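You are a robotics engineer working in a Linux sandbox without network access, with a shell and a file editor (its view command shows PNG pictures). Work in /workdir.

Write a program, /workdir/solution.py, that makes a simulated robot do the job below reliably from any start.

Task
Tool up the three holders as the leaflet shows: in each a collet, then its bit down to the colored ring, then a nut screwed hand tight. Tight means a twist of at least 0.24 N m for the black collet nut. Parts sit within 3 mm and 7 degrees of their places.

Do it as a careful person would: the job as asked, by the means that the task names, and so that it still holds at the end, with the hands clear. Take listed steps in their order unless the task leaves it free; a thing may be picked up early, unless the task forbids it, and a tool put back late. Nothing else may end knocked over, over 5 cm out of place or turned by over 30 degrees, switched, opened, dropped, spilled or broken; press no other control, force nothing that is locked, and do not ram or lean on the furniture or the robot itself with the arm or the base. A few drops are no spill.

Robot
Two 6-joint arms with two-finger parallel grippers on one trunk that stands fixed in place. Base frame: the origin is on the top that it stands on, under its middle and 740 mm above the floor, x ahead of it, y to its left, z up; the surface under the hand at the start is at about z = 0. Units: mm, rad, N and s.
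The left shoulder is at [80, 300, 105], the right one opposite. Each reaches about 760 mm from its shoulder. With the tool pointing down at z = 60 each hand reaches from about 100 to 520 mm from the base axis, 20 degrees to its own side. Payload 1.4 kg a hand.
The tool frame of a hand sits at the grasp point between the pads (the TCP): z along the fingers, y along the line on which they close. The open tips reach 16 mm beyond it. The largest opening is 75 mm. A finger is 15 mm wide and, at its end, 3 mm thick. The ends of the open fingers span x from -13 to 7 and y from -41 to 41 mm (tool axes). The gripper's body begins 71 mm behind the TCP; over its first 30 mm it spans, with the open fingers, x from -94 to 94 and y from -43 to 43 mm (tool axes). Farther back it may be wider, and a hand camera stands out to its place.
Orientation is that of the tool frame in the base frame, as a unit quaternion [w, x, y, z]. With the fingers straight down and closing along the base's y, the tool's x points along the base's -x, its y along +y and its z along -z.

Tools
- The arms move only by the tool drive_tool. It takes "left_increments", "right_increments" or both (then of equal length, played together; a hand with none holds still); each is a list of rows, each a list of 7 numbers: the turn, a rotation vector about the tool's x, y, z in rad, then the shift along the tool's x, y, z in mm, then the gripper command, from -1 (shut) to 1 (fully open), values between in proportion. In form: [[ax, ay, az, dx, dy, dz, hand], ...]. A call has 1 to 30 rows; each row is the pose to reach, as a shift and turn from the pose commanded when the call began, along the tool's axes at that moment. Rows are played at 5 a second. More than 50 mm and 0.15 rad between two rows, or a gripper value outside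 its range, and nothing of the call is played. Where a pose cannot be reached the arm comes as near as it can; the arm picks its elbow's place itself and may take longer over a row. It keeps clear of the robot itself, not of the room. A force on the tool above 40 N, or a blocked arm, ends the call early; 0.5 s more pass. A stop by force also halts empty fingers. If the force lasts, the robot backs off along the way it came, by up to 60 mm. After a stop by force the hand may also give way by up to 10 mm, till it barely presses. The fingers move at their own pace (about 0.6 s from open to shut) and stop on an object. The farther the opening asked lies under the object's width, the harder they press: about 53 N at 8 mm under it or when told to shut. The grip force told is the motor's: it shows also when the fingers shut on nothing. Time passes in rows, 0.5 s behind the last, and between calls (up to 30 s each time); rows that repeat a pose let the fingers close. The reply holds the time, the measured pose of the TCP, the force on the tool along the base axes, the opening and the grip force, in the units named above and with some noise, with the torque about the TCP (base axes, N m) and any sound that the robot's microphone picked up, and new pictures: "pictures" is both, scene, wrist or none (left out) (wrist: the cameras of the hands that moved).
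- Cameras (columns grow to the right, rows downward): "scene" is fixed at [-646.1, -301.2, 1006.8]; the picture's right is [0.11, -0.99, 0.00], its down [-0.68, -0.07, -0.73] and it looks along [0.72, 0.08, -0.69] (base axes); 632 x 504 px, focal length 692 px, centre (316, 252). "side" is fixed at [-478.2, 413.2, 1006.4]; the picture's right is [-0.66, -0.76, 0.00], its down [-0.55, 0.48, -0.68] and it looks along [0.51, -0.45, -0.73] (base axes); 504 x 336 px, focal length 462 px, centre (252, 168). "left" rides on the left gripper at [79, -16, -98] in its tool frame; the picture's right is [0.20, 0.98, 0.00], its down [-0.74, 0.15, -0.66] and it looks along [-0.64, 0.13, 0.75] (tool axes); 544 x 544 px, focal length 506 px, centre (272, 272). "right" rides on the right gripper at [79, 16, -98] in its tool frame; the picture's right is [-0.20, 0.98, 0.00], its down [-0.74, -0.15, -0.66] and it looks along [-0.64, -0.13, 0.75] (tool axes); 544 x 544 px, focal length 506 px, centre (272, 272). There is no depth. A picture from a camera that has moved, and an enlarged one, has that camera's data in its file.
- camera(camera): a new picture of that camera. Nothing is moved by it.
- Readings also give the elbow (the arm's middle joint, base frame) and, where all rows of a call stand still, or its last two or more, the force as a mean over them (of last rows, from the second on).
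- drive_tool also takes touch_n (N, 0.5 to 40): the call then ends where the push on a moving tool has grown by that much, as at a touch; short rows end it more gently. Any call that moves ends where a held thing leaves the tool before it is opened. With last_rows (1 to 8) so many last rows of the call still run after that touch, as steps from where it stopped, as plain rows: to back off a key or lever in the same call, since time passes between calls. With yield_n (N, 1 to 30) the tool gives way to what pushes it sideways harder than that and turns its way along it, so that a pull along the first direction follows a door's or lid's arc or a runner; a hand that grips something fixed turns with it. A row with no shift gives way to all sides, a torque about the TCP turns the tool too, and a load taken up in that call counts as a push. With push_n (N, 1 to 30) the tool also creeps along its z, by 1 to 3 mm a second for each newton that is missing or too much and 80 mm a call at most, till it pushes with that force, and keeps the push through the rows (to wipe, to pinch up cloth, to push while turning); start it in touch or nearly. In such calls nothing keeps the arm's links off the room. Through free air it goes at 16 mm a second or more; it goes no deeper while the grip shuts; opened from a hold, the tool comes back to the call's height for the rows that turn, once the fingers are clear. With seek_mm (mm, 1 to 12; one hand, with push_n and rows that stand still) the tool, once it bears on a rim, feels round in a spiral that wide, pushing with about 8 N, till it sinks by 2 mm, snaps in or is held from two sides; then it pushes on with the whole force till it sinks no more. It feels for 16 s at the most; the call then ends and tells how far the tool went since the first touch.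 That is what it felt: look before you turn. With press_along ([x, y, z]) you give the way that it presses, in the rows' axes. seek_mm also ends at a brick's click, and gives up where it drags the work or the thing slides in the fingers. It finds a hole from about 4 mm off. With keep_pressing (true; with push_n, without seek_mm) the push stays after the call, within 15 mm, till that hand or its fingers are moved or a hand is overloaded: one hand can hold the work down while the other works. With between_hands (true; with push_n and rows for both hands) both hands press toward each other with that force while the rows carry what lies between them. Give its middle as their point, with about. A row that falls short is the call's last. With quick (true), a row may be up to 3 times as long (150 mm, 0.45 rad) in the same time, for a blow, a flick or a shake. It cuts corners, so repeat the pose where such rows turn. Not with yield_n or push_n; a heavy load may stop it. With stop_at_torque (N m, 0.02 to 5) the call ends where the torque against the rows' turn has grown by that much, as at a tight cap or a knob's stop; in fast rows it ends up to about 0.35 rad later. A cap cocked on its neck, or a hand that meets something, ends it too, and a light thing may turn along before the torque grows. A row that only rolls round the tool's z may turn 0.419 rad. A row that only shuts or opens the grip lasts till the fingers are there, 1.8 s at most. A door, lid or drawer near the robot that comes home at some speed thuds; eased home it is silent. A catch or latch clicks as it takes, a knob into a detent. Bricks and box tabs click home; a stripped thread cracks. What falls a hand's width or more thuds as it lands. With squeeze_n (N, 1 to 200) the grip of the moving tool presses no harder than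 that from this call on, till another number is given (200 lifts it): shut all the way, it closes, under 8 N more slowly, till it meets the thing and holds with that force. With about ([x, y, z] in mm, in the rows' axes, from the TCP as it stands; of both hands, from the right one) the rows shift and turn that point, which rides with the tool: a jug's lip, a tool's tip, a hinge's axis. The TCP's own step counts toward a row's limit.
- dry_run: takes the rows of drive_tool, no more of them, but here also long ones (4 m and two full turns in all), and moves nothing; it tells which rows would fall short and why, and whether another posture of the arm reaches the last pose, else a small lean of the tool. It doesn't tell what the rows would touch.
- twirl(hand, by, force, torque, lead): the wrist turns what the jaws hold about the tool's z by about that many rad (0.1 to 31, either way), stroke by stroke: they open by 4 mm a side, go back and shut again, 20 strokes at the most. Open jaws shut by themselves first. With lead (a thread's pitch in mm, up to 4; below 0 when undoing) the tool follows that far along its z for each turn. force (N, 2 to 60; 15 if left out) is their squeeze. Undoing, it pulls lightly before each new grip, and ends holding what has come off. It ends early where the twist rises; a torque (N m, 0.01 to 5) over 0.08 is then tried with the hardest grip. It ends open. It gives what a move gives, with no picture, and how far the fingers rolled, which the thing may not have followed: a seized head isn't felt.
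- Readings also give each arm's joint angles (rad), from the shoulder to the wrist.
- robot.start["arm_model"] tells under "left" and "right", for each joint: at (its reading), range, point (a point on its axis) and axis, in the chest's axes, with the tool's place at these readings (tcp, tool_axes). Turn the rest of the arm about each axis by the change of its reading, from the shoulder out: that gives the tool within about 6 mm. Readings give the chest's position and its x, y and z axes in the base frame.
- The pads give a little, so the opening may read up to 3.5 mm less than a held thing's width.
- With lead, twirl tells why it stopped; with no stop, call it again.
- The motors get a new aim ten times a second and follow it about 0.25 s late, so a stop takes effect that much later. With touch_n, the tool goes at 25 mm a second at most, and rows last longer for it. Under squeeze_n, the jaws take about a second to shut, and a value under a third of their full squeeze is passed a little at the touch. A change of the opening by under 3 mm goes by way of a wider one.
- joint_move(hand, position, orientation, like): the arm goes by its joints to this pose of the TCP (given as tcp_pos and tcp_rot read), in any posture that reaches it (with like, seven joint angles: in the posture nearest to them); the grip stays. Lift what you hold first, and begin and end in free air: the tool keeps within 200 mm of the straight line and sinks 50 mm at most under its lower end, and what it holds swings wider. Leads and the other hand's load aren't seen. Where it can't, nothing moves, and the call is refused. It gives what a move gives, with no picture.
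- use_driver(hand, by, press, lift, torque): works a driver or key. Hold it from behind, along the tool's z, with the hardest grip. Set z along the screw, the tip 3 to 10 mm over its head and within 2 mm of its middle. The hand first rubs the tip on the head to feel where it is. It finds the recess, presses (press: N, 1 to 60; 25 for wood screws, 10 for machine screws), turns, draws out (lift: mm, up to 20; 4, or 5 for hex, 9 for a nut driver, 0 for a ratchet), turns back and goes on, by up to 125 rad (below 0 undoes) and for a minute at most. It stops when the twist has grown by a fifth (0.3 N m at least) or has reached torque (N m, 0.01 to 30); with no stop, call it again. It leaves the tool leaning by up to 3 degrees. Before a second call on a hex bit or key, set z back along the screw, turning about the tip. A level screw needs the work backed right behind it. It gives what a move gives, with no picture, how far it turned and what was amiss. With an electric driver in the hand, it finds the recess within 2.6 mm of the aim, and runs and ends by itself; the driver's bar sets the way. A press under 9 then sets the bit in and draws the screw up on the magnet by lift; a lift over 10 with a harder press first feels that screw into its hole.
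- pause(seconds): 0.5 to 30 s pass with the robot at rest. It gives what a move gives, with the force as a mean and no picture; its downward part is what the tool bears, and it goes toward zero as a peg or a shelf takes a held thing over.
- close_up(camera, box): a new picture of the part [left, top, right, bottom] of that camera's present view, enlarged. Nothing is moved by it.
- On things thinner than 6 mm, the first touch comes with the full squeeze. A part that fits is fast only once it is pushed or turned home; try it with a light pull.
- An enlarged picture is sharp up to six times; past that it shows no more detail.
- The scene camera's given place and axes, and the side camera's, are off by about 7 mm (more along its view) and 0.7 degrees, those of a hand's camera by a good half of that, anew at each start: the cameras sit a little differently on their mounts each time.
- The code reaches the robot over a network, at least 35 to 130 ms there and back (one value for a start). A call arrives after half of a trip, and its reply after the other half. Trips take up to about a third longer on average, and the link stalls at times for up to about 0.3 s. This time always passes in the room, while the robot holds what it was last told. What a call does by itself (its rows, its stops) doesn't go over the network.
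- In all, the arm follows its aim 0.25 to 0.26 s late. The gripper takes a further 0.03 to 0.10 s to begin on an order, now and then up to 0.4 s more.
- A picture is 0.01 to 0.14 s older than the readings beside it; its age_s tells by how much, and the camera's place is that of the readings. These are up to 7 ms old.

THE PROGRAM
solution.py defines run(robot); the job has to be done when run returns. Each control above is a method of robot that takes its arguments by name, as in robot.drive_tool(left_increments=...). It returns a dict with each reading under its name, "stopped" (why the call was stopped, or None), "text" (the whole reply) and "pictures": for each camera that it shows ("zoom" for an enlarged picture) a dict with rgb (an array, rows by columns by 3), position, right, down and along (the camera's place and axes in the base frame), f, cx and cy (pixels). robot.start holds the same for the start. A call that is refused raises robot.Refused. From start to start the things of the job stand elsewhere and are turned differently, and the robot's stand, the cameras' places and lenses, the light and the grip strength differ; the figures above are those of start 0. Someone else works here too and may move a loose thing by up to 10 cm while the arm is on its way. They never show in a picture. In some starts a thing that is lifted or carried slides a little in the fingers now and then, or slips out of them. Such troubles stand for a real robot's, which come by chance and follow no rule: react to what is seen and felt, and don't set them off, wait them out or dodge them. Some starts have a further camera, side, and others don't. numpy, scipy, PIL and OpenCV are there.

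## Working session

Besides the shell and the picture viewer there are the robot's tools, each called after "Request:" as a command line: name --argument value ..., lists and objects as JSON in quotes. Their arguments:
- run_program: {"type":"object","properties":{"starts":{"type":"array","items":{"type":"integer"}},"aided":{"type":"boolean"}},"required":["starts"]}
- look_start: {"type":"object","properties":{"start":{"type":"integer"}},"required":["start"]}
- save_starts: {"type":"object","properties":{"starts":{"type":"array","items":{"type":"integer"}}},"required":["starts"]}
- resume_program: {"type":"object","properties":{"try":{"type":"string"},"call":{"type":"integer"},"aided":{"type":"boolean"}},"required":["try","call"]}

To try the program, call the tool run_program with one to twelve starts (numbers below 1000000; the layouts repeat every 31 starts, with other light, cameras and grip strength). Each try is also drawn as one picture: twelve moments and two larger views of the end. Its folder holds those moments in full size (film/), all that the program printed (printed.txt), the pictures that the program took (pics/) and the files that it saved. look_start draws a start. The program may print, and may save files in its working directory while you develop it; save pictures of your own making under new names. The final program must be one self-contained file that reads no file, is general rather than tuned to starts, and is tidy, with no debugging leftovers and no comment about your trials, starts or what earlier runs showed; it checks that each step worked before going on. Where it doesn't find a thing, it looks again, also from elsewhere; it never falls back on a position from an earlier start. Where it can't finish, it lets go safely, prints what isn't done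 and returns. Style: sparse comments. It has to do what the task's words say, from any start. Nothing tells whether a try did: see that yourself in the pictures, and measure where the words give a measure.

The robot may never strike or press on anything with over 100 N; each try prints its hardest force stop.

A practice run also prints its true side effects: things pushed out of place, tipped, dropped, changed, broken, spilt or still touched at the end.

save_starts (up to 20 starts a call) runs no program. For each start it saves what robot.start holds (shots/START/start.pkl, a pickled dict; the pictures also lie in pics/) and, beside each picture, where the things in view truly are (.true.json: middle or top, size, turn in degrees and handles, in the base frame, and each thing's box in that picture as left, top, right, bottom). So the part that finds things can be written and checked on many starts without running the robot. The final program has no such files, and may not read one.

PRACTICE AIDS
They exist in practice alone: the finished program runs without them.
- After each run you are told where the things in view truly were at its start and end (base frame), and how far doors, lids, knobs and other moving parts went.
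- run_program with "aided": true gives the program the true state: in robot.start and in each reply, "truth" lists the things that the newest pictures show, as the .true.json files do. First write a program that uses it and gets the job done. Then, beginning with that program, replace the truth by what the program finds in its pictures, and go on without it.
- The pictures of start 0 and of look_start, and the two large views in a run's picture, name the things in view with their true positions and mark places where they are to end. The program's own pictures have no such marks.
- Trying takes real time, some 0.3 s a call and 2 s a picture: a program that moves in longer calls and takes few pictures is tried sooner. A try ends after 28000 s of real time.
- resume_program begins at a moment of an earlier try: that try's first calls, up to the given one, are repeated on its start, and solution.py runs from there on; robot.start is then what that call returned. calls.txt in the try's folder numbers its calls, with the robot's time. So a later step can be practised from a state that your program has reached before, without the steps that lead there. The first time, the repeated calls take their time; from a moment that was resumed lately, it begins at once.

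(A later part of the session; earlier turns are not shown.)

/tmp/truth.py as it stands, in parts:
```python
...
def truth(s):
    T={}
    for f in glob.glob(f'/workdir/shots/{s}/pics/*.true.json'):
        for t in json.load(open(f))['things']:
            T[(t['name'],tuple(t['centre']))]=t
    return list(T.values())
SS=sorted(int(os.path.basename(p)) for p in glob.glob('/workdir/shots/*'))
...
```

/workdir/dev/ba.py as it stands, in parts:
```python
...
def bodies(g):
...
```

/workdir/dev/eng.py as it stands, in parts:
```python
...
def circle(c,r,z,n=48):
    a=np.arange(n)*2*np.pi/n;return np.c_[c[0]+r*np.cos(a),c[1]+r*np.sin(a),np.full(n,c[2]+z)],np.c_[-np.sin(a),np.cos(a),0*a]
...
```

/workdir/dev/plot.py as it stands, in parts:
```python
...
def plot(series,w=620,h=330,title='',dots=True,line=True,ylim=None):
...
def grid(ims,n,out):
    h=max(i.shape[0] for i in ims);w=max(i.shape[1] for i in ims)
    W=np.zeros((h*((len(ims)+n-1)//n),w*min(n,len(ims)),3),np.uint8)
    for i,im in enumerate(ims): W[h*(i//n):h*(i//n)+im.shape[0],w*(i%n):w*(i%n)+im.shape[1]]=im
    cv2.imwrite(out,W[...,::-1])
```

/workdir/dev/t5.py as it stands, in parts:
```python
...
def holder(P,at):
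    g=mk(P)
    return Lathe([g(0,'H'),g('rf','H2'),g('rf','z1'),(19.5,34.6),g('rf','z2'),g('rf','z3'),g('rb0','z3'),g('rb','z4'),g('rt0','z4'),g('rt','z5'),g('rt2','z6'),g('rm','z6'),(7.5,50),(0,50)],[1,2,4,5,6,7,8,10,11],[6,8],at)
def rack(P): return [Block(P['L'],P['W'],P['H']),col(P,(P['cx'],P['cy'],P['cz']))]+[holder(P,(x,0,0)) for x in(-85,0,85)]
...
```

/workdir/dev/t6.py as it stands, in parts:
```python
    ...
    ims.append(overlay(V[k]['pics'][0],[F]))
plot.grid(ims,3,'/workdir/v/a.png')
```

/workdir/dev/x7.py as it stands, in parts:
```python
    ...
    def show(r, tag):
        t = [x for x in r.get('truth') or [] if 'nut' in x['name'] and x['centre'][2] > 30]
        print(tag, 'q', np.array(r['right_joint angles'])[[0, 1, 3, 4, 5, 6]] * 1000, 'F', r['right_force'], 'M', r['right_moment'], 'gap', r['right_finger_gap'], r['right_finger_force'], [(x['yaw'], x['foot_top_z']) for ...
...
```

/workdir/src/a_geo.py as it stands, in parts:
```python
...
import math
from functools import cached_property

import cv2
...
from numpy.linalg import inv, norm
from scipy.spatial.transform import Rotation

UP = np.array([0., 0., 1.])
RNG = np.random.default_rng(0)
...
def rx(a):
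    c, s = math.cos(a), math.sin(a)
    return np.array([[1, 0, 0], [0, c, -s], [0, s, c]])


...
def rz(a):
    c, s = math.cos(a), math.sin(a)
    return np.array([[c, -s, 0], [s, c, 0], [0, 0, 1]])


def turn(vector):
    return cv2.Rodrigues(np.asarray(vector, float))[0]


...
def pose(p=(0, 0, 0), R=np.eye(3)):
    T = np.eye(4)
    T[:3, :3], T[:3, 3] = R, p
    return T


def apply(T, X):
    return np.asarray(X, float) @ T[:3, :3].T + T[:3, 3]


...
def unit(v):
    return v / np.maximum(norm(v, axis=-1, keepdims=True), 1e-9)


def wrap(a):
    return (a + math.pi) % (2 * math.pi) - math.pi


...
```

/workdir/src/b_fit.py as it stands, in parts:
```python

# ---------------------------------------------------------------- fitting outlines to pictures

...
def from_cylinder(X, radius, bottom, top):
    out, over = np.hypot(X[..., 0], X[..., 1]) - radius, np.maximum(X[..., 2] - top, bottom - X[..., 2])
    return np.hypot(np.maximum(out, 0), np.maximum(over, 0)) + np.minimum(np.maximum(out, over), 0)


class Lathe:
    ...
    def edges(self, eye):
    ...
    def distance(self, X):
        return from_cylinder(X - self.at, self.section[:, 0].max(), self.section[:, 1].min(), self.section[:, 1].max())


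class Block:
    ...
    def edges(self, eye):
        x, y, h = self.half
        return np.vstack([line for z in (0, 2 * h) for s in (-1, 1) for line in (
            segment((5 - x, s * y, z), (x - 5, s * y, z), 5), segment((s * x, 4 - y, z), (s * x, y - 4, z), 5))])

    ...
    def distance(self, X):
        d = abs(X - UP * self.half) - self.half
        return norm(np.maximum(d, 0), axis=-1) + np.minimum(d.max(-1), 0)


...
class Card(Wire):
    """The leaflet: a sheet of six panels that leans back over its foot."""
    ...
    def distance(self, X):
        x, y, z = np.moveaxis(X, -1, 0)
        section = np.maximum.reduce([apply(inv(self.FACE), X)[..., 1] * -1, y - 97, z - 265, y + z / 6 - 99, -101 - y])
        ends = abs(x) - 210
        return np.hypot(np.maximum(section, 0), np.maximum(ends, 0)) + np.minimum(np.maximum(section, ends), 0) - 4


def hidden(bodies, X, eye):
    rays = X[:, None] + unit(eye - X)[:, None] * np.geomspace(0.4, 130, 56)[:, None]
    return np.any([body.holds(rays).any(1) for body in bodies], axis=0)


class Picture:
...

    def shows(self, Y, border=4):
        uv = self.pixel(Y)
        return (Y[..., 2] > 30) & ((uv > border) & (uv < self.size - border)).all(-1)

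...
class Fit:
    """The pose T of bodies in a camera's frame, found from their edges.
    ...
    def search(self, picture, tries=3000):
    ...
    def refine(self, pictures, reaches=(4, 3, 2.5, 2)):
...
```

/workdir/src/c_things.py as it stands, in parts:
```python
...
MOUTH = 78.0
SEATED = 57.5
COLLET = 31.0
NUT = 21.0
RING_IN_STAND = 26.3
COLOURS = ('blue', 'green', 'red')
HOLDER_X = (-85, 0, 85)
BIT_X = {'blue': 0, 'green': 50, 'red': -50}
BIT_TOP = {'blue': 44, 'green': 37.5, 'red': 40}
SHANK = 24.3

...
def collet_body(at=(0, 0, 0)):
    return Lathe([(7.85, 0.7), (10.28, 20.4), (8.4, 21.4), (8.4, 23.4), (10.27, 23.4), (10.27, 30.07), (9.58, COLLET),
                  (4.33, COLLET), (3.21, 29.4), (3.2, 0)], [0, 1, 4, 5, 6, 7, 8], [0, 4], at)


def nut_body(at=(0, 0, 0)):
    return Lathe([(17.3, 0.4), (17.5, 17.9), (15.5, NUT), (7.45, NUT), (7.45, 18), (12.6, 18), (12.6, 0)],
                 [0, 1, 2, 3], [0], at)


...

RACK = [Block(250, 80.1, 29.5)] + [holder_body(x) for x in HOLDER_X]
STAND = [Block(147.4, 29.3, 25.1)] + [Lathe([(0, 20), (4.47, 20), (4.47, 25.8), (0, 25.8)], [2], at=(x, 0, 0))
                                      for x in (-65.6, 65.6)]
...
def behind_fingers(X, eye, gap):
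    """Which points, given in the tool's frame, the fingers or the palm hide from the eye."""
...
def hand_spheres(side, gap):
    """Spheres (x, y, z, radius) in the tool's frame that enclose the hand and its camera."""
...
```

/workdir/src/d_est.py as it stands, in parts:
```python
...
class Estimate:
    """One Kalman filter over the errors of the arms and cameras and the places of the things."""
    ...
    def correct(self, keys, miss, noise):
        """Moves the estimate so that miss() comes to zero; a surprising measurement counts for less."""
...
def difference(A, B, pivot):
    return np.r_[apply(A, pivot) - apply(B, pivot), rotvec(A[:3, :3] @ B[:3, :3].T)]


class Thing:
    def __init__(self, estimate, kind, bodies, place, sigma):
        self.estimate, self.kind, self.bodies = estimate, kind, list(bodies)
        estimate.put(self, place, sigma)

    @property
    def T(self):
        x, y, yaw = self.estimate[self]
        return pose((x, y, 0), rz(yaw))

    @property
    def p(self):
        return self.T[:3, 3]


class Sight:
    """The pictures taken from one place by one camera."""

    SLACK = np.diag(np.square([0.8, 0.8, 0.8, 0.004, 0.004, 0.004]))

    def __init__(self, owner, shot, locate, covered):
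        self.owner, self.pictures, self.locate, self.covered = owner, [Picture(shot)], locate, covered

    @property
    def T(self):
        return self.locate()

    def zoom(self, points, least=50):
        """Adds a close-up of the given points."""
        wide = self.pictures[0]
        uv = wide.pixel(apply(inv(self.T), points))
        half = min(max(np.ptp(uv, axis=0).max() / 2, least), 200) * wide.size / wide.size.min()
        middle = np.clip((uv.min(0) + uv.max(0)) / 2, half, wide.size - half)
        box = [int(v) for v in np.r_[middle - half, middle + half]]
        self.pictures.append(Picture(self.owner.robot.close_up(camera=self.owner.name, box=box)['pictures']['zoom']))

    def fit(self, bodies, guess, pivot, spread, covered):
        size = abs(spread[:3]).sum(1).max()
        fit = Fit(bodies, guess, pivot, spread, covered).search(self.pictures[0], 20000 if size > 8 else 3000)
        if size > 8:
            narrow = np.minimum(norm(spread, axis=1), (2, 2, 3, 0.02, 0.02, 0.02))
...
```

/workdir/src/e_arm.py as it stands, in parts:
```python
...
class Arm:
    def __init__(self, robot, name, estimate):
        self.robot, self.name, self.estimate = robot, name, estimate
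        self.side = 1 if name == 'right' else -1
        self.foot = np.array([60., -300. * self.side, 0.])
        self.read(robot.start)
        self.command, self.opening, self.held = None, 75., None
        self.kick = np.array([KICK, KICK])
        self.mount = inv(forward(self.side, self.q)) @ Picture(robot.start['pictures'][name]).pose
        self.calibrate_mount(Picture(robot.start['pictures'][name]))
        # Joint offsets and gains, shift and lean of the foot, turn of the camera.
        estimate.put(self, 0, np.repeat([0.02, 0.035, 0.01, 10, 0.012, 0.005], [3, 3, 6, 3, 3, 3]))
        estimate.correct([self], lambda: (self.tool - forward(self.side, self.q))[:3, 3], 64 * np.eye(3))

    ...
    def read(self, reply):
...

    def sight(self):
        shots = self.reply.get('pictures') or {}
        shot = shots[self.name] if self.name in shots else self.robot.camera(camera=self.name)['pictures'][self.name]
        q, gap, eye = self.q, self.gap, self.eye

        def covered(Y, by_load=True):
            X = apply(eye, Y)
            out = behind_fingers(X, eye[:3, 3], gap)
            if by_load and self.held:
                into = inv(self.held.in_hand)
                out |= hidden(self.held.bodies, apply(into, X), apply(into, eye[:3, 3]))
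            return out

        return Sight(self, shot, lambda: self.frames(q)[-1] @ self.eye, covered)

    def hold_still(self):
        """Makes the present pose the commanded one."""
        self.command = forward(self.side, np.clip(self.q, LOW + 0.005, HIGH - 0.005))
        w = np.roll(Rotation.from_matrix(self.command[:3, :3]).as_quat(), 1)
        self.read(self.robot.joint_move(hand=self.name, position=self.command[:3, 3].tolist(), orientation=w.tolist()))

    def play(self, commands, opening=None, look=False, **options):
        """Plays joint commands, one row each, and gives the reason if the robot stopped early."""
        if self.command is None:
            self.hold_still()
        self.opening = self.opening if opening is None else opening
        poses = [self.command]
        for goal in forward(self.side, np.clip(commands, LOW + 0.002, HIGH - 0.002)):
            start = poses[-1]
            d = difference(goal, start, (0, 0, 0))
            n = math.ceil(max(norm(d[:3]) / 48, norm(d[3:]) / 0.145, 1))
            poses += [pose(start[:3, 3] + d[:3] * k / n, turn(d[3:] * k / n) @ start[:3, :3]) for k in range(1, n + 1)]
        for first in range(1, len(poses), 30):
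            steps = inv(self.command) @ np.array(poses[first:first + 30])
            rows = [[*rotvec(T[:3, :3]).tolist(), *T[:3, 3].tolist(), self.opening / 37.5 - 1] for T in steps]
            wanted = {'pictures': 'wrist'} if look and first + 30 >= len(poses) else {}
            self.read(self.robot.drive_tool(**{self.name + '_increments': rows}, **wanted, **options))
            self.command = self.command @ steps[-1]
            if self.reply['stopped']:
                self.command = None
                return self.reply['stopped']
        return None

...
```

```bash
cd /workdir && python3 - <<'E'
s=open('src/b_fit.py').read()
s=s.replace("apply(inv(self.FACE), X)[..., 1] * -1, y - 97, z - 265, y + z / 6 - 99, -101 - y]","-apply(inv(self.FACE), X)[..., 1], z - 265, y + z / 6 - 99, -101 - y]")
s=s.replace('''def hidden(bodies, X, eye):
    rays = X[:, None] + unit(eye - X)[:, None] * np.geomspace(0.4, 130, 56)[:, None]
''','''def hidden(bodies, X, eye, reach=130):
    rays = X[:, None] + unit(eye - X)[:, None] * np.geomspace(0.4, reach, 56)[:, None]
''')
open('src/b_fit.py','w').write(s)
s=open('src/a_geo.py').read()
s=s.replace("from functools import cached_property\n","from collections import namedtuple\nfrom functools import cached_property, partial\n").replace("from scipy.spatial.transform","from scipy.sparse.csgraph import dijkstra\nfrom scipy.spatial.transform")
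open('src/a_geo.py','w').write(s)
s=open('src/c_things.py').read()
s=s.replace("COLLET = 31.0\nNUT = 21.0\n","").replace("(9.58, COLLET)","(9.58, 31)").replace("(4.33, COLLET)","(4.33, 31)").replace("(15.5, NUT), (7.45, NUT)","(15.5, 21), (7.45, 21)")
s=s.replace("BIT_X = {'blue': 0, 'green': 50, 'red': -50}\nBIT_TOP = {'blue': 44, 'green': 37.5, 'red': 40}\n","SLOT_X = (-50, 0, 50)\n")
s=s.replace('''RACK = [Block''','''# low is how far above a part's origin the fingertips end; seat is the height of that origin in a finished holder.
Kind = namedtuple('Kind', 'name body width foot top low seat')
COLLET = Kind('collet', collet_body, 20.5, 0, 31, 21.5, 57.5)
NUT = Kind('nut', nut_body, 35, 0, 21, 4, 70.7)
BITS = {colour: Kind(colour + ' bit', partial(bit_body, colour), 12, -SHANK, top, 1.5, 88.5)
        for colour, top in zip(COLOURS, (44, 37.5, 40))}
RACK = [Block''').replace("SEATED = 57.5\n","")
s+='''

# Spheres round the links, each in the frame of its joint.
LINK_SPHERES = {1: [(0, 0, 65, 42), (0, 0, 130, 38), (0, 0, 195, 42)],
                2: [(0, 0, 0, 48), (40, 0, 50, 48), (100, 0, 60, 38), (150, 0, 60, 33), (195, 0, 60, 33)],
                3: [(0, 0, 0, 40), (35, 0, 45, 34)],
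                4: [(0, 0, 0, 38), (0, 0, 55, 40)]}
LINK_COUNT = sum(map(len, LINK_SPHERES.values()))
FINGER_COUNT = 26
MAST = np.array([(0, 0, 0, 50), (0, 0, 30, 50), (0, 0, 70, 40)] + [(0, 0, z, 24) for z in range(100, 700, 22)], float)
'''
open('src/c_things.py','w').write(s)

s=open('src/d_est.py').read()
a=s.index('class Thing:')
s=s[:a]+'''class Thing:
    """Something on the table; rest is how it lies there."""

    def __init__(self, estimate, bodies, place, rest=np.eye(4)):
        self.estimate, self.bodies, self.rest = estimate, list(bodies), rest
        estimate.put(self, place, (60, 60, 0.2))

    @property
    def T(self):
        x, y, yaw = self.estimate[self]
        return pose((x, y, 0), rz(yaw)) @ self.rest


class Part:
    """A collet, bit or nut. It rests on a support, which may be a thing of its own, or it is in a hand."""

    def __init__(self, kind):
        self.kind, self.shape = kind, kind.body()
        self.support = self.body = self.in_hand = None
        self.middle = UP * (kind.foot + kind.top) / 2

    def put(self, support, at=(0, 0, 0)):
        self.lift()
        self.support, self.body = support, self.kind.body(at)
        support.bodies.append(self.body)
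        return self

    def lift(self):
        if self.support:
            self.support.bodies.remove(self.body)
        self.support = self.body = None

    @property
    def T(self):
        return self.support.T @ pose(self.body.at)

    @property
    def p(self):
        return apply(self.T, self.middle)


class Sight:
    """The pictures taken from one place by one camera."""

    SLACK = np.diag(np.square([0.8, 0.8, 0.8, 0.004, 0.004, 0.004]))

    def __init__(self, owner, shot, locate, blocked):
        self.owner, self.pictures, self.locate, self.blocked = owner, [Picture(shot)], locate, blocked
        self.bench = owner.bench

    @property
    def T(self):
        return self.locate()

    def close_up(self, points, least):
        wide = self.pictures[0]
        uv = self.pixel(points)
        half = min(max(np.ptp(uv, axis=0).max() / 2, least), 200) * wide.size / wide.size.min()
        middle = np.clip((uv.min(0) + uv.max(0)) / 2, half, wide.size - half)
        box = [int(v) for v in np.r_[middle - half, middle + half]]
        return self.bench.robot.close_up(camera=self.owner.name, box=box)['pictures']['zoom']

    def zoom(self, points, least=60):
        """Adds a close-up of the given points."""
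        self.pictures.append(Picture(self.close_up(points, least)))

    def closer(self, points, least=42):
        return Sight(self.owner, self.close_up(points, least), self.locate, self.blocked)

    def pixel(self, X):
        return self.pictures[0].pixel(apply(inv(self.T), X))

    def ground(self, uv, height):
        T = self.T
        ray = self.pictures[0].ray(uv) @ T[:3, :3].T
        return T[:3, 3] + ray * (height - T[2, 3]) / np.minimum(ray[..., 2:], -0.05)

    def covered(self, X, but=None):
        T = self.T
        return self.blocked(apply(inv(T), X)) | self.bench.hides(X, T[:3, 3], but)

    def sees(self, X, but=None, border=8):
        X = np.atleast_2d(X)
        return self.pictures[0].shows(apply(inv(self.T), X), border) & ~self.covered(X, but)

    def cover(self, but):
        return lambda Y: self.covered(apply(self.T, Y), but)

    def fit(self, bodies, guess, pivot, spread, covered):
        size = abs(spread[:3]).sum(1).max()
        fit = Fit(bodies, guess, pivot, spread, covered).search(self.pictures[0], 20000 if size > 8 else 3000)
        if size > 8:
            narrow = np.minimum(norm(spread, axis=1), (2, 2, 3, 0.02, 0.02, 0.02))
            second = Fit(bodies, fit.T, pivot, np.diag(narrow), covered).search(self.pictures[0])
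            fit.u = np.linalg.solve(spread, difference(second.T, guess, pivot))
        fit.refine(self.pictures[:1])
        return fit.refine(self.pictures, (6, 4, 3, 2, 2)) if len(self.pictures) > 1 else fit

    def fit_near(self, bodies, T, pivot, sigma, but=None):
        """Fits bodies near a pose in the room; sigma is the leeway in its shifts and turns."""
        into = inv(self.T)
        spread = np.kron(np.eye(2), into[:3, :3]) @ np.diag(sigma)
        return self.fit(bodies, into @ T, pivot, spread, self.cover(but))

    def accept(self, thing, fit):
        self.bench.estimate.correct((self.owner, thing), lambda: difference(inv(self.T) @ thing.T, fit.T, fit.pivot),
                                    fit.covariance + self.SLACK)

    def find(self, thing, pivot, least=0.55):
        """Fits a thing where it is expected; gives its pose as this sight shows it, or None."""
        guess = inv(self.T) @ thing.T
        spread = self.bench.estimate.spread((self.owner, thing), lambda: difference(inv(self.T) @ thing.T, guess, pivot),
                                            self.SLACK * 2)
        fit = self.fit(thing.bodies, guess, pivot, spread, self.cover(thing))
        if fit.score < least or fit.count < 50:
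            return None
        self.accept(thing, fit)
        return self.T @ fit.T

    @cached_property
    def colours(self):
        """Log colours of the picture, relative to the table's."""
        picture = self.pictures[0]
        logs = np.log(cv2.GaussianBlur(picture.rgb.astype(np.float32), (0, 0), 0.8) + 10)
        sample = logs[::4, ::4][self.open[::4, ::4] & on_bench(self.ground(picture.grid(4), 0))]
        sample = sample if len(sample) > 200 else logs[::4, ::4].reshape(-1, 3)
        blueness = sample[:, 2] - sample[:, 0]
        return logs - np.median(sample[blueness >= np.percentile(blueness, 75)], axis=0)

    @cached_property
    def open(self):
        """The pixels that the robot does not block."""
        picture = self.pictures[0]
        X = self.ground(picture.grid(4), 0)
        blocked = self.blocked(apply(inv(self.T), X.reshape(-1, 3))).reshape(X.shape[:2])
        return ~np.kron(blocked, np.ones((4, 4), bool))[:picture.size[1], :picture.size[0]]


def on_bench(X):
    return (X[..., 0] > -120) & (np.hypot(X[..., 0] - 60, X[..., 1] + 150) < 900) & (X[..., 1] < 520)


def behind_spheres(X, eye, spheres):
    way, centres = unit(X - eye), spheres[:, :3] - eye
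    along = np.clip(way @ centres.T, 0, norm(X - eye, axis=1)[:, None])
    return ((centres ** 2).sum(1) - 2 * along * (way @ centres.T) + along ** 2 < (0.85 * spheres[:, 3]) ** 2).any(1)


class Camera:
    """A camera that stands in the room."""

    def __init__(self, bench, name):
        self.bench, self.name = bench, name
        bench.estimate.put(self, 0, (7, 7, 10, 0.009, 0.009, 0.009))

    def sight(self, shot=None):
        shot = shot or self.bench.robot.camera(camera=self.name)['pictures'][self.name]
        told, spheres = Picture(shot).pose, np.vstack([MAST] + [arm.outline() for arm in self.bench.arms])

        def locate():
            e = self.bench.estimate[self]
            return told @ pose(e[:3], turn(e[3:]))

        return Sight(self, shot, locate, lambda Y: behind_spheres(apply(locate(), Y), told[:3, 3], spheres))
'''
open('src/d_est.py','w').write(s)

s=open('src/b_fit.py').read()
s=s.replace('''    def shows(self, Y, border=4):''','''    def grid(self, step):
        return np.stack(np.meshgrid(*(np.arange(0, n, step) + step / 2 for n in self.size)), -1)

    def shows(self, Y, border=4):''')
open('src/b_fit.py','w').write(s)

s=open('src/e_arm.py').read()
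s=s.replace('''    def __init__(self, robot, name, estimate):
        self.robot, self.name, self.estimate = robot, name, estimate
''','''    def __init__(self, bench, name):
        self.bench, self.name = bench, name
        self.robot, self.estimate = robot, estimate = bench.robot, bench.estimate
''')
a=s.index("    def sight(self):");b=s.index("    def hold_still")
s=s[:a]+'''    def spheres(self, Q, opening):
        """Spheres round the links, the fingers, the hand and its load, for each of the joint positions Q."""
        hand = hand_spheres(self.side, opening)
        if self.held:
            kind = self.held.kind
            axis = np.linspace(kind.foot + 5, kind.top - 5, 5)[:, None] * UP
            hand = np.vstack([hand, np.c_[apply(self.held.in_hand, axis), np.full(5, kind.width / 2 + 1)]])
        frames = self.frames(np.atleast_2d(Q))
        groups = [(frames[joint], np.array(group, float)) for joint, group in [*LINK_SPHERES.items(), (6, hand)]]
        centres = [group[:, :3] @ T[:, :3, :3].transpose(0, 2, 1) + T[:, None, :3, 3] for T, group in groups]
        return np.hstack(centres), np.concatenate([group[:, 3] for _, group in groups])

    @property
    def pedestal(self):
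        return np.array([(*apply(self.base, self.foot + UP * z), 50) for z in (20, 65, 110)])

    def outline(self):
        centres, radii = self.spheres(self.q, self.gap)
        return np.vstack([self.pedestal, np.c_[centres[0], radii]])

    @property
    def other(self):
        return next(arm for arm in self.bench.arms if arm is not self)

    def sight(self):
        shots = self.reply.get('pictures') or {}
        shot = shots[self.name] if self.name in shots else self.robot.camera(camera=self.name)['pictures'][self.name]
        q, gap, eye, held = self.q, self.gap, self.eye, self.held
        spheres = np.vstack([MAST, self.other.outline(), self.outline()[:8]])
        T = self.tool @ eye

        def blocked(Y):
            X = apply(eye, Y)
            out = behind_fingers(X, eye[:3, 3], gap) | behind_spheres(apply(T, Y), T[:3, 3], spheres)
            if held:
                into = inv(held.in_hand)
                start = eye[:3, 3] + unit(X - eye[:3, 3]) * np.minimum(norm(X - eye[:3, 3], axis=1), 180)[:, None]
                out |= hidden([held.shape], apply(into, start), apply(into, eye[:3, 3]))
            return out

        return Sight(self, shot, lambda: self.frames(q)[-1] @ self.eye, blocked)

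'''+s[b:]
s=s.replace('''            if self.reply['stopped']:
                self.command = None
                return self.reply['stopped']
''','''            if self.reply['stopped'] or 'short by' in self.reply['text']:
                self.command = None
                return self.reply['stopped'] or 'the arm fell short'
''')
open('src/e_arm.py','w').write(s)
E
cat > src/f_bench.py <<'E'


# ---------------------------------------------------------------- finding the things

def face_marks(T, length, width, margin, drop):
    """Points in a face that lies in the x-y plane of T, and pairs of points beside it, the second one lower."""
    x, y = np.linspace(-1, 1, 10) * (length / 2 - 4), np.linspace(-1, 1, 5) * (width / 2 - 4)
    inside = [(a, b, 0) for a in x for b in y]
    beside = [(a, s * (width / 2 + margin), 0) for a in x for s in (-1, 1)]
    beside += [(s * (length / 2 + margin), b, 0) for b in y for s in (-1, 1)]
    return np.vstack([apply(T, inside), apply(T, beside), apply(T, beside) - UP * drop])


CARD_MARKS = face_marks(Card.FACE @ pose((0, 0, 148), rx(math.pi / 2)), 420, 297, 9, 0)
RACK_MARKS = face_marks(pose(UP * 29.5), 250, 80, 10, 29.5)
STAND_MARKS = face_marks(pose(UP * 25), 147, 29, 8, 25)


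def hunt(sight, marks, level, count):
    """The likeliest places (x, y, yaw) of a face that is paler than what is beside it."""
    picture, into = sight.pictures[0], inv(sight.T)
    pale = np.clip((sight.colours[..., 0] - level[0]) / (level[1] - level[0]), 0, 1) - 0.5
    pale = np.pad(cv2.GaussianBlur(pale, (0, 0), 1) * sight.open, 1)

    def merit(places):
        c, s = np.cos(places[:, 2:]), np.sin(places[:, 2:])
        x, y, z = marks.T
        X = np.stack([places[:, :1] + c * x - s * y, places[:, 1:2] + s * x + c * y, z + 0 * c], -1)
        uv = np.clip(picture.pixel(apply(into, X)) + 1, 0, picture.size + 1).astype(int)
        v = pale[uv[..., 1], uv[..., 0]]
        return v[:, :50].mean(1) - np.minimum(v[:, 50:80], v[:, 80:]).mean(1) - ~on_bench(places)

    start = sight.ground(RNG.random((60000, 2)) * picture.size * 1.3 - picture.size * 0.15, marks[:50, 2].mean())
    places = np.c_[start[:, :2], RNG.uniform(-math.pi, math.pi, len(start))][on_bench(start)][:20000]
    if len(places) < 500:
        return []
    places = places[np.argsort(-np.concatenate([merit(part) for part in np.array_split(places, 10)]))[:400]]
    merits = merit(places)
    for size in np.geomspace(25, 1.5, 45):
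        trial = places + RNG.normal(size=places.shape) * size * (1, 1, 0.008)
        new = merit(trial)
        places, merits = np.where((new > merits)[:, None], trial, places), np.maximum(new, merits)
    found = []
    for i in np.argsort(-merits):
        if merits[i] > 0.2 and all(norm(places[i, :2] - place[:2]) > 25 for place in found):
            found.append(places[i])
    return found[:count]


def hues(colours):
    """How blue, green and red each pixel is; above 1 is clearly so."""
    red, blue = colours[..., 0] - colours[..., 1], colours[..., 2] - colours[..., 1]
    return np.stack([(blue - 0.5 * np.maximum(red, 0)) / 0.18, np.minimum(-red / 0.1, -blue / 0.3), red / 0.55], -1)


def colour_at(sight, X, but):
    """The share of each colour among the points X, or None if too few of them show."""
    seen = sight.sees(X, but)
    if seen.mean() < 0.4:
        return None
    u, v = sight.pixel(X[seen]).astype(int).T
    return (hues(sight.colours[v, u]) > 1).mean(0)


def assign(shares):
    """Colours for three places from their shares, if at least two of them are clear."""
    order = max(itertools.permutations(range(3)), key=lambda order: shares[range(3), order].sum())
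    return [COLOURS[i] for i in order] if (shares[range(3), order] > 0.06).sum() >= 2 else None


def blobs(sight, mask, height, areas):
    """Where the patches of a mask lie whose area in square mm is within the given range."""
    _, _, stats, centres = cv2.connectedComponentsWithStats(np.uint8(mask & sight.open))
    X = sight.ground(centres[1:] + 0.5, height)
    scale = norm(X - sight.T[:3, 3], axis=1) / sight.pictures[0].f
    area, extent = stats[1:, 4] * scale ** 2, stats[1:, 2:4].max(1) * scale
    return X[(area > areas[0]) & (area < areas[1]) & (extent < 80) & on_bench(X)]


class Bench:
    """The robot's picture of its table: what stands where, and how much room is left."""

    def __init__(self, robot):
        self.robot, self.estimate = robot, Estimate()
        self.things, self.loose, self.bits = [], [], {}
        self.leaflet = self.rack = self.stand = self.order = None
        self.patches = np.zeros((3, 3))
        self.arms = [Arm(self, 'right'), Arm(self, 'left')]
        self.cameras = [Camera(self, name) for name in ('scene', 'side') if name in robot.start['pictures']]

    def hides(self, X, eye, but=None):
        out = np.zeros(len(X), bool)
        if len(X):
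            middle = X.mean(0)
            line, size = np.linspace(middle, middle + unit(eye - middle) * 400, 40), norm(X - middle, axis=1).max() + 8
            for thing in self.things:
                into = inv(thing.T)
                near = [body for body in thing.bodies if body.distance(apply(into, line)).min() < size]
                if near and thing is not but:
                    out |= hidden(near, apply(into, X), apply(into, eye), min(400, norm(eye - middle)))
        return out

    def clearance(self, arm, Q, opening, spare=(), close=False):
        """The least room round the arm at each of Q, sparing some bodies; if close, fingers may skim flat things."""
        X, radii = arm.spheres(Q, opening)
        if close:
            X, radii = X[:, :len(radii) - 5 * bool(arm.held)], radii[:len(radii) - 5 * bool(arm.held)]
        flat = X[..., 2] - radii
        room = np.minimum(X[..., 0] + 230 - radii, 200)
        for thing in self.things:
            Y = apply(inv(thing.T), X)
            for body in thing.bodies:
                if isinstance(body, Block):
                    flat = np.minimum(flat, body.distance(Y) - radii)
                elif body not in spare:
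                    room = np.minimum(room, body.distance(Y) - radii)
        if close:
            fingers = flat[:, LINK_COUNT:LINK_COUNT + FINGER_COUNT]
            fingers += 25 * (fingers > -0.7)
        room = np.minimum(room, flat)
        room = np.minimum(room, np.minimum(from_cylinder(X, 48, 0, 85), from_cylinder(X, 28, 0, 900)) - radii)
        room[:, 8:] = np.minimum(room[:, 8:], from_cylinder(X[:, 8:] - arm.pedestal[0, :3], 50, -20, 130) - radii[8:])
        own = norm(X[:, LINK_COUNT:, None] - X[:, None, :3], axis=-1) - radii[:3] - radii[LINK_COUNT:, None]
        other = arm.other.outline()
        apart = (X ** 2).sum(-1)[..., None] - 2 * X @ other[:, :3].T + (other[:, :3] ** 2).sum(1)
        room = np.minimum(room, (np.sqrt(abs(apart)) - other[:, 3]).min(-1) - radii - 8)
        return np.minimum(room.min(1), own.min((1, 2)))

    def add(self, sight, fit, bodies, rest=np.eye(4)):
        T = sight.T @ fit.T @ inv(rest)
        thing = Thing(self.estimate, bodies, (*T[:2, 3], math.atan2(T[1, 0], T[0, 0])), rest)
        sight.accept(thing, fit)
        self.things.append(thing)
        return thing

    def candidates(self, sight, bodies, marks, level, count):
        """Fits of a big thing at its likeliest places, with the sights that they were made in."""
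        for x, y, yaw in hunt(sight, marks, level, count):
            T, near = pose((x, y, 0), rz(yaw)), sight
            X = apply(T, marks)
            if sight.sees(X[:50]).mean() < 0.25:
                continue
            if np.ptp(sight.pixel(X), axis=0).max() < 190 and marks is not CARD_MARKS:
                near = sight.closer(np.vstack([X, X + UP * 50]))
            yield near, near.fit_near(bodies, T, marks[:50].mean(0), (7, 7, 6, 0.02, 0.02, 0.04))

    def seek_leaflet(self, sight):
        fits = [fit for _, fit in self.candidates(sight, [Card()], CARD_MARKS, (0.3, 0.85), 4) if fit.count > 120]
        fit = max(fits, key=lambda fit: fit.score * fit.count ** 0.5, default=None)
        if fit and fit.score > 0.55:
            self.leaflet = self.add(sight, fit, fit.bodies)

    def seek_rack(self, sight):
        for near, fit in self.candidates(sight, RACK, RACK_MARKS, (0.12, 0.37), 2):
            if fit.score > 0.6 and fit.count > 600:
                self.rack = self.add(near, fit, RACK)
                return

    def seek_stand(self, sight):
        for near, fit in self.candidates(sight, STAND, STAND_MARKS, (0.2, 0.55), 3):
            T = near.T @ fit.T
            shares = []
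            for x in SLOT_X:
                centre = apply(T, (x, 0, RING_IN_STAND))
                front = unit((near.T[:3, 3] - centre) * (1, 1, 0)) * 6
                X = np.array([centre + rz(a) @ front + UP * z for a in (-0.8, -0.4, 0, 0.4, 0.8) for z in (2, 4, 6)])
                share = colour_at(near, X, None)
                shares.append(np.zeros(3) if share is None else share / 5)
            order = assign(np.array(shares))
            if order and fit.score > 0.5:
                self.stand = self.add(near, fit, STAND)
                for colour, x in zip(order, SLOT_X):
                    self.bits[colour] = Part(BITS[colour]).put(self.stand, (x, 0, RING_IN_STAND))
                return

    def read_patches(self, sight):
        """Reads which colour the rack's label gives each holder."""
        T = self.rack.T
        eye = apply(inv(T), sight.T[:3, 3])
        if abs(eye[1]) - 40 > 0.15 * norm(eye):
            for i, x in enumerate(HOLDER_X):
                X = apply(T, [(x + dx, 40.5 * np.sign(eye[1]), z) for dx in range(-34, 35, 2) for z in (11, 15, 19)])
                share = colour_at(sight, X, self.rack)
                self.patches[i] = np.maximum(self.patches[i], 0 if share is None else share)
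            self.order = assign(self.patches)

    def seek_parts(self, sight, kinds=(COLLET, NUT)):
        """Adds the loose collets and nuts that this sight shows and that were not known."""
        colours = sight.colours
        red, blue = colours[..., 0] - colours[..., 1], colours[..., 2] - colours[..., 1]
        dark = cv2.morphologyEx(np.uint8(colours[..., 1] < -0.7), cv2.MORPH_OPEN, np.ones((3, 3))) > 0
        masks = {COLLET: ((blue < -0.42) & (red > 0.12) & (red < 0.55), (120, 900)), NUT: (dark, (350, 2200))}
        for kind in kinds:
            spots = blobs(sight, masks[kind][0], kind.top / 2, masks[kind][1])
            for X in spots:
                known = [part for part in self.loose if part.kind is kind and norm(part.p - X) < 0.7 * kind.width + 8]
                if not known and not sight.covered(X[None])[0]:
                    self.examine(sight, kind, X)

    def examine(self, sight, kind, X):
        small = sight.pictures[0].f * kind.width / norm(X - sight.T[:3, 3]) < 32
        near = sight.closer([X]) if small else sight
        part = Part(kind)
        fit = near.fit_near([part.shape], pose(X - part.middle), part.middle, (4, 4, 4, 0.015, 0.015, 0.001))
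        if fit.score > 0.6 and fit.count > 70:
            self.loose.append(part.put(self.add(near, fit, [])))

    def seek(self, sight):
        if not self.leaflet:
            self.seek_leaflet(sight)
        if not self.rack:
            self.seek_rack(sight)
        if not self.stand:
            self.seek_stand(sight)
        self.seek_parts(sight)
E
cat > dev/t8.py <<'E'
from lib import *
from truth import *
class Fake:
    def __init__(s,S): s.start=S;s.n=0
    def close_up(s,camera,box):
        s.n+=1
        p=dict(s.start['pictures'][camera]);l,t,r,b=box;k=min(2.,p['rgb'].shape[1]/(r-l))
        p['rgb']=cv2.resize(p['rgb'][t:b,l:r],(round((r-l)*k),round((b-t)*k)),interpolation=cv2.INTER_CUBIC);k=p['rgb'].shape[1]/(r-l)
        p.update(f=p['f']*k,cx=(p['cx']-l)*k,cy=(p['cy']-t)*k);return {'pictures':{'zoom':p}}
ims=[]
for s in (list(map(int,sys.argv[1:])) or SS):
    t0=time.time();S=start(s);R=Fake(S);B=Bench(R);Tr=truth(s);out=f'{s} '
    cam=B.cameras[0];si=cam.sight(S['pictures'][cam.name]);B.seek(si)
    L=[t for t in Tr if 'leaflet' in t['name']][0]
    if B.leaflet: e=B.estimate[B.leaflet];out+=f"leaf {e[0]-L['centre'][0]:.0f} {e[1]-L['centre'][1]:.0f} {math.degrees(wrap(e[2]-math.radians(L['yaw']))):.1f} "
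    else: out+='NOLEAF '
    for n in('rack','stand'):
        t=getattr(B,n);out+=f'{n} {np.round(B.estimate[t]*(1,1,57.3))} ' if t else f'no {n} '
    out+=''.join(c[0] for c in B.bits)+' '
    for p in B.loose:
        d=min(norm(np.array(t['centre'])-p.p) for t in Tr if p.kind.name==t['name'].split()[-1]);out+=f'{p.kind.name[0]}{d:.0f} '
    print(out,'zooms',R.n,f'{time.time()-t0:.1f}s',flush=True)
    im=si.pictures[0].rgb.copy();im[~si.open]=im[~si.open]*.6+(60,0,60)
    for t in B.things:
        E=np.vstack([b.edges(apply(inv(t.T),si.T[:3,3])) for b in t.bodies])
        for p in si.pixel(apply(t.T,E[:,:3])): cv2.circle(im,tuple(p.astype(int)),0,(0,255,0),-1)
    cv2.putText(im,str(s),(5,30),0,1,(255,255,0),2);ims.append(cv2.resize(im,(474,378),interpolation=cv2.INTER_AREA))
plot.grid(ims[:12],4,'/workdir/v/a.png')
E
cd dev; python3 t8.py
```

```text
0 leaf 11 -14 0.0 rack [ 250. -126.  -45.] stand [ 94.  99. 134.] gbr c17 c16 c15 n17 n17 n16  zooms 12 2.4s
1 leaf 5 -11 -0.9 no rack stand [268.  -1. -45.] rbg c11 c11 c9 n11 n10  zooms 16 3.0s
3 leaf 0 7 -0.6 no rack stand [224.  52. -45.] rbg c9 c10 c8 n10 n8  zooms 9 2.2s
5 NOLEAF no rack no stand  c6 c4 n11 n640  zooms 14 2.7s
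6 leaf 12 0 0.4 rack [ 393. -116.  -45.] stand [240. 111. 135.] gbr c15 c12 c12 n11 n10  zooms 13 2.4s
7 leaf -0 4 -0.6 rack [ 449. -177.  135.] stand [295.  49. -45.] rbg c8 c7 n9 n9 n8  zooms 11 2.1s
8 leaf -13 3 -0.0 no rack stand [285.  46. -45.] rbg c18 c13 c12 n19  zooms 13 2.3s
9 leaf -17 26 0.2 no rack stand [255. 103. -45.] rbg c30 c29 c24 n37 n32  zooms 11 2.2s
10 leaf 1 1 -1.0 no rack stand [193.  83. -46.] rbg c8 c4 n3 n3  zooms 11 2.3s
11 leaf -2 1 -0.3 rack [ 377. -181.  -45.] stand [223.  45. -45.] rbg c5 c5 n8 n6 n7  zooms 9 2.2s
12 leaf -4 1 -0.0 rack [497.  40.  -0.] no stand  c1 c2 n2  zooms 9 2.2s
13 leaf -31 -11 0.1 no rack no stand  c27 c19 c23 n30  zooms 14 2.6s
14 leaf 7 -1 0.7 rack [ 388. -114.  -45.] stand [232. 111. 135.] gbr c8 c6 c7 n8 n6 n7  zooms 9 2.1s
15 leaf 0 9 -0.5 rack [ 456. -178.  135.] no stand  c9 c8 c7 n8 n8  zooms 13 2.5s
16 leaf 12 -4 -0.5 rack [509.  39.  -0.] stand [241.  89.  -0.] rbg c13 c11 c8 n10 n8 n10  zooms 14 2.5s
17 leaf -16 14 -0.4 rack [ 302. -175.  136.] no stand  c15 c15 n13  zooms 9 2.2s
18 leaf 8 0 0.1 rack [ 430. -146.  135.] no stand  n17 n17 n14  zooms 8 2.2s
19 leaf 13 7 0.5 rack [ 362. -146.  136.] stand [201.  80. -44.] rbg c12 c12 c15 n19  zooms 9 2.3s
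20 leaf -24 20 -0.6 no rack stand [206. 129. 135.] gbr c28 c27 c23 n31 n28 n27  zooms 11 2.5s
21 leaf -14 7 -0.1 rack [ 369. -106.  135.] stand [214. 118. -45.] rbg c15 c13 c13 n16 n16 n13  zooms 11 2.4s
22 leaf 6 10 -0.1 rack [ 353. -212.  -45.] stand [198.  14. 135.] gbr c10 c9 c10 n10 n10  zooms 14 2.9s
23 leaf -16 -14 -0.1 rack [ 370. -124.  136.] stand [214. 100. -45.] rbg c20 c15 c15 n21  zooms 11 2.3s
24 leaf -2 17 0.3 rack [ 456. -173.  -44.] no stand  c9 c9 c8 n16 n15 n12  zooms 13 2.5s
25 leaf 4 2 -0.2 rack [ 349. -145.  -45.] stand [196.  81. 135.] gbr c8 c5 c5  zooms 10 2.3s
26 leaf 5 7 0.0 rack [ 350. -211.  135.] stand [195.  16. 135.] gbr c9 c9 c9 n8 n8  zooms 10 2.4s
27 leaf 14 15 -0.4 rack [ 469. -173.  135.] stand [312.  54. -45.] rbg c20 c20 n22  zooms 15 2.8s
28 leaf 14 -2 -0.5 no rack stand [245.  39. 135.] gbr c24 c22 c18 n14 n10  zooms 13 2.4s
29 leaf 18 -15 0.7 rack [ 322. -188.  -45.] stand [168.  37. 135.] gbr c13 c13 c12 n15 n12 n13  zooms 12 2.6s
30 leaf 0 -0 0.5 rack [ 312. -184.  -45.] no stand  c1 c1 c2 n1 n1  zooms 8 2.6s
31 leaf 1 13 0.1 rack [244. -98. -45.] no stand  c14 n19  zooms 6 2.3s
32 leaf -24 2 -0.7 no rack no stand  c23 c23 c19 n25 n23  zooms 13 2.6s
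33 leaf -7 3 0.1 rack [ 411. -146.  -45.] stand [255.  79. -45.] rbg c9 c7 c9 n9 n10 n7  zooms 15 2.9s
35 NOLEAF rack [375. -96. -44.] stand [217. 128. 135.] gbr c17 c15 c17 n17  zooms 14 2.7s
36 NOLEAF no rack no stand  c12 n14  zooms 13 2.8s
64 leaf 5 1 0.5 rack [ 421. -149.  -45.] no stand  c4 c4 c4 n3 n4  zooms 8 2.4s
66 leaf -4 -8 -0.8 rack [ 378. -121.  135.] no stand  c7 c6 c6 n11 n10 n10  zooms 12 2.6s
67 leaf 73 -21 3.5 no rack no stand  c11  zooms 7 2.3s
```

View /workdir/v/a.png

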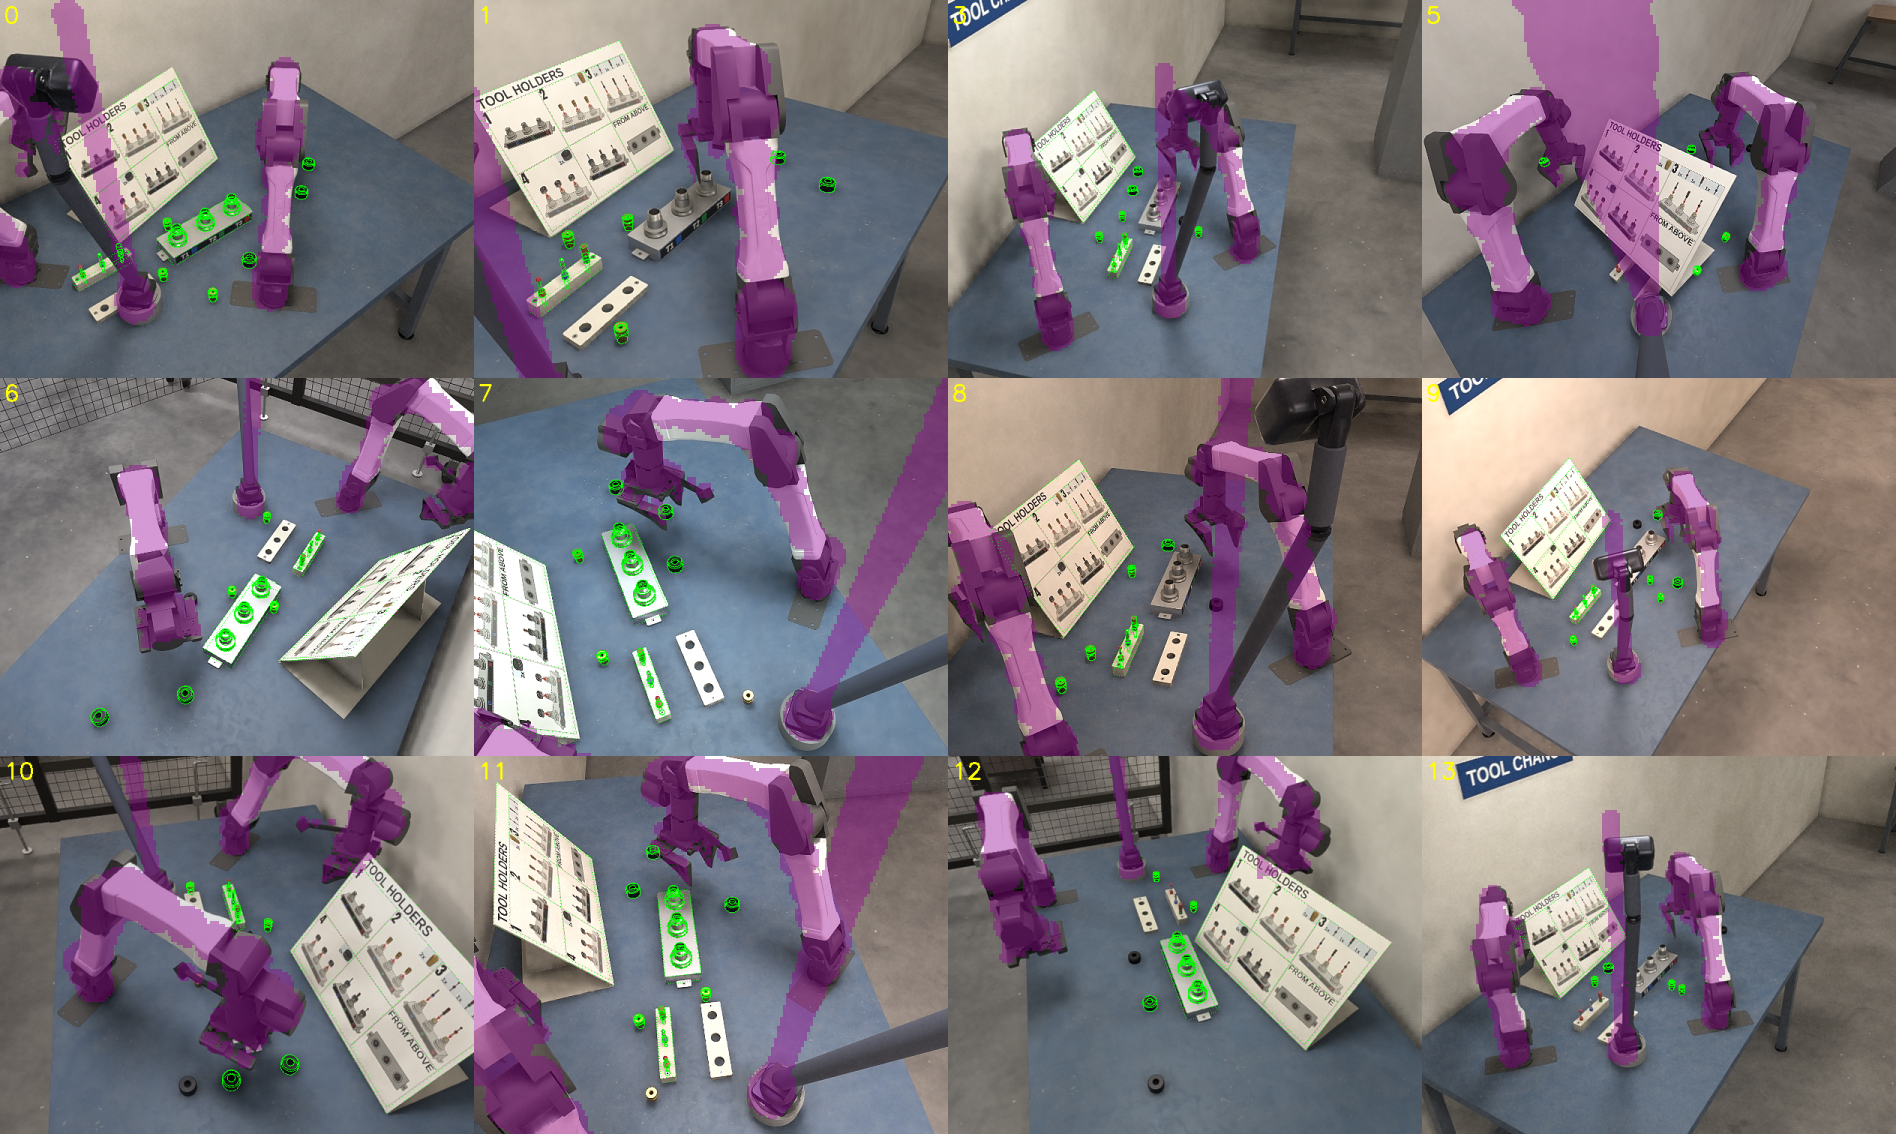

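```bash
cd /workdir/dev && python3 - <<'E'
from lib import *
def tri(obs):
    A=np.zeros((3,3));b=np.zeros(3)
    for s,uv in obs:
        p=Picture(start(s)['pictures']['scene']);d=p.pose[:3,:3]@p.ray(np.array(uv,float));M=np.eye(3)-np.outer(d,d);A+=M;b+=M@p.pose[:3,3]
    X=np.linalg.solve(A,b)
    for s,uv in obs:
        p=Picture(start(s)['pictures']['scene']);print(s,p.pixel(apply(inv(p.pose),X))-uv)
    return X
print(tri([(0,(78,236)),(3,(345,229)),(8,(496,205)),(13,(283,216))]))
print(tri([(0,(68,108)),(3,(336,129)),(8,(476,43)),(13,(277,129)),(9,(261,252))]))
print(tri([(0,(186,400)),(3,(295,394)),(8,(361,458)),(13,(275,388)),(9,(268,380)),(7,(447,456)),(6,(330,152))]))
E
```

```text
0 [ 0.79  -0.235]
3 [3.948 1.852]
8 [-3.588 -3.326]
13 [-2.202  0.045]
[-157.9     -8.229  540.853]
0 [-5.497 -8.608]
3 [-2.671 10.335]
8 [-0.128 -3.577]
13 [-5.522 -2.632]
9 [11.962 -0.268]
[-112.977   -7.571  670.079]
0 [-8.57  -3.263]
3 [2.203 2.614]
8 [ 0.848 -2.126]
13 [-6.622 -4.964]
9 [5.625 6.406]
7 [  4.936 -10.989]
6 [2.248 5.853]
[-5.157 -0.298 44.089]
```

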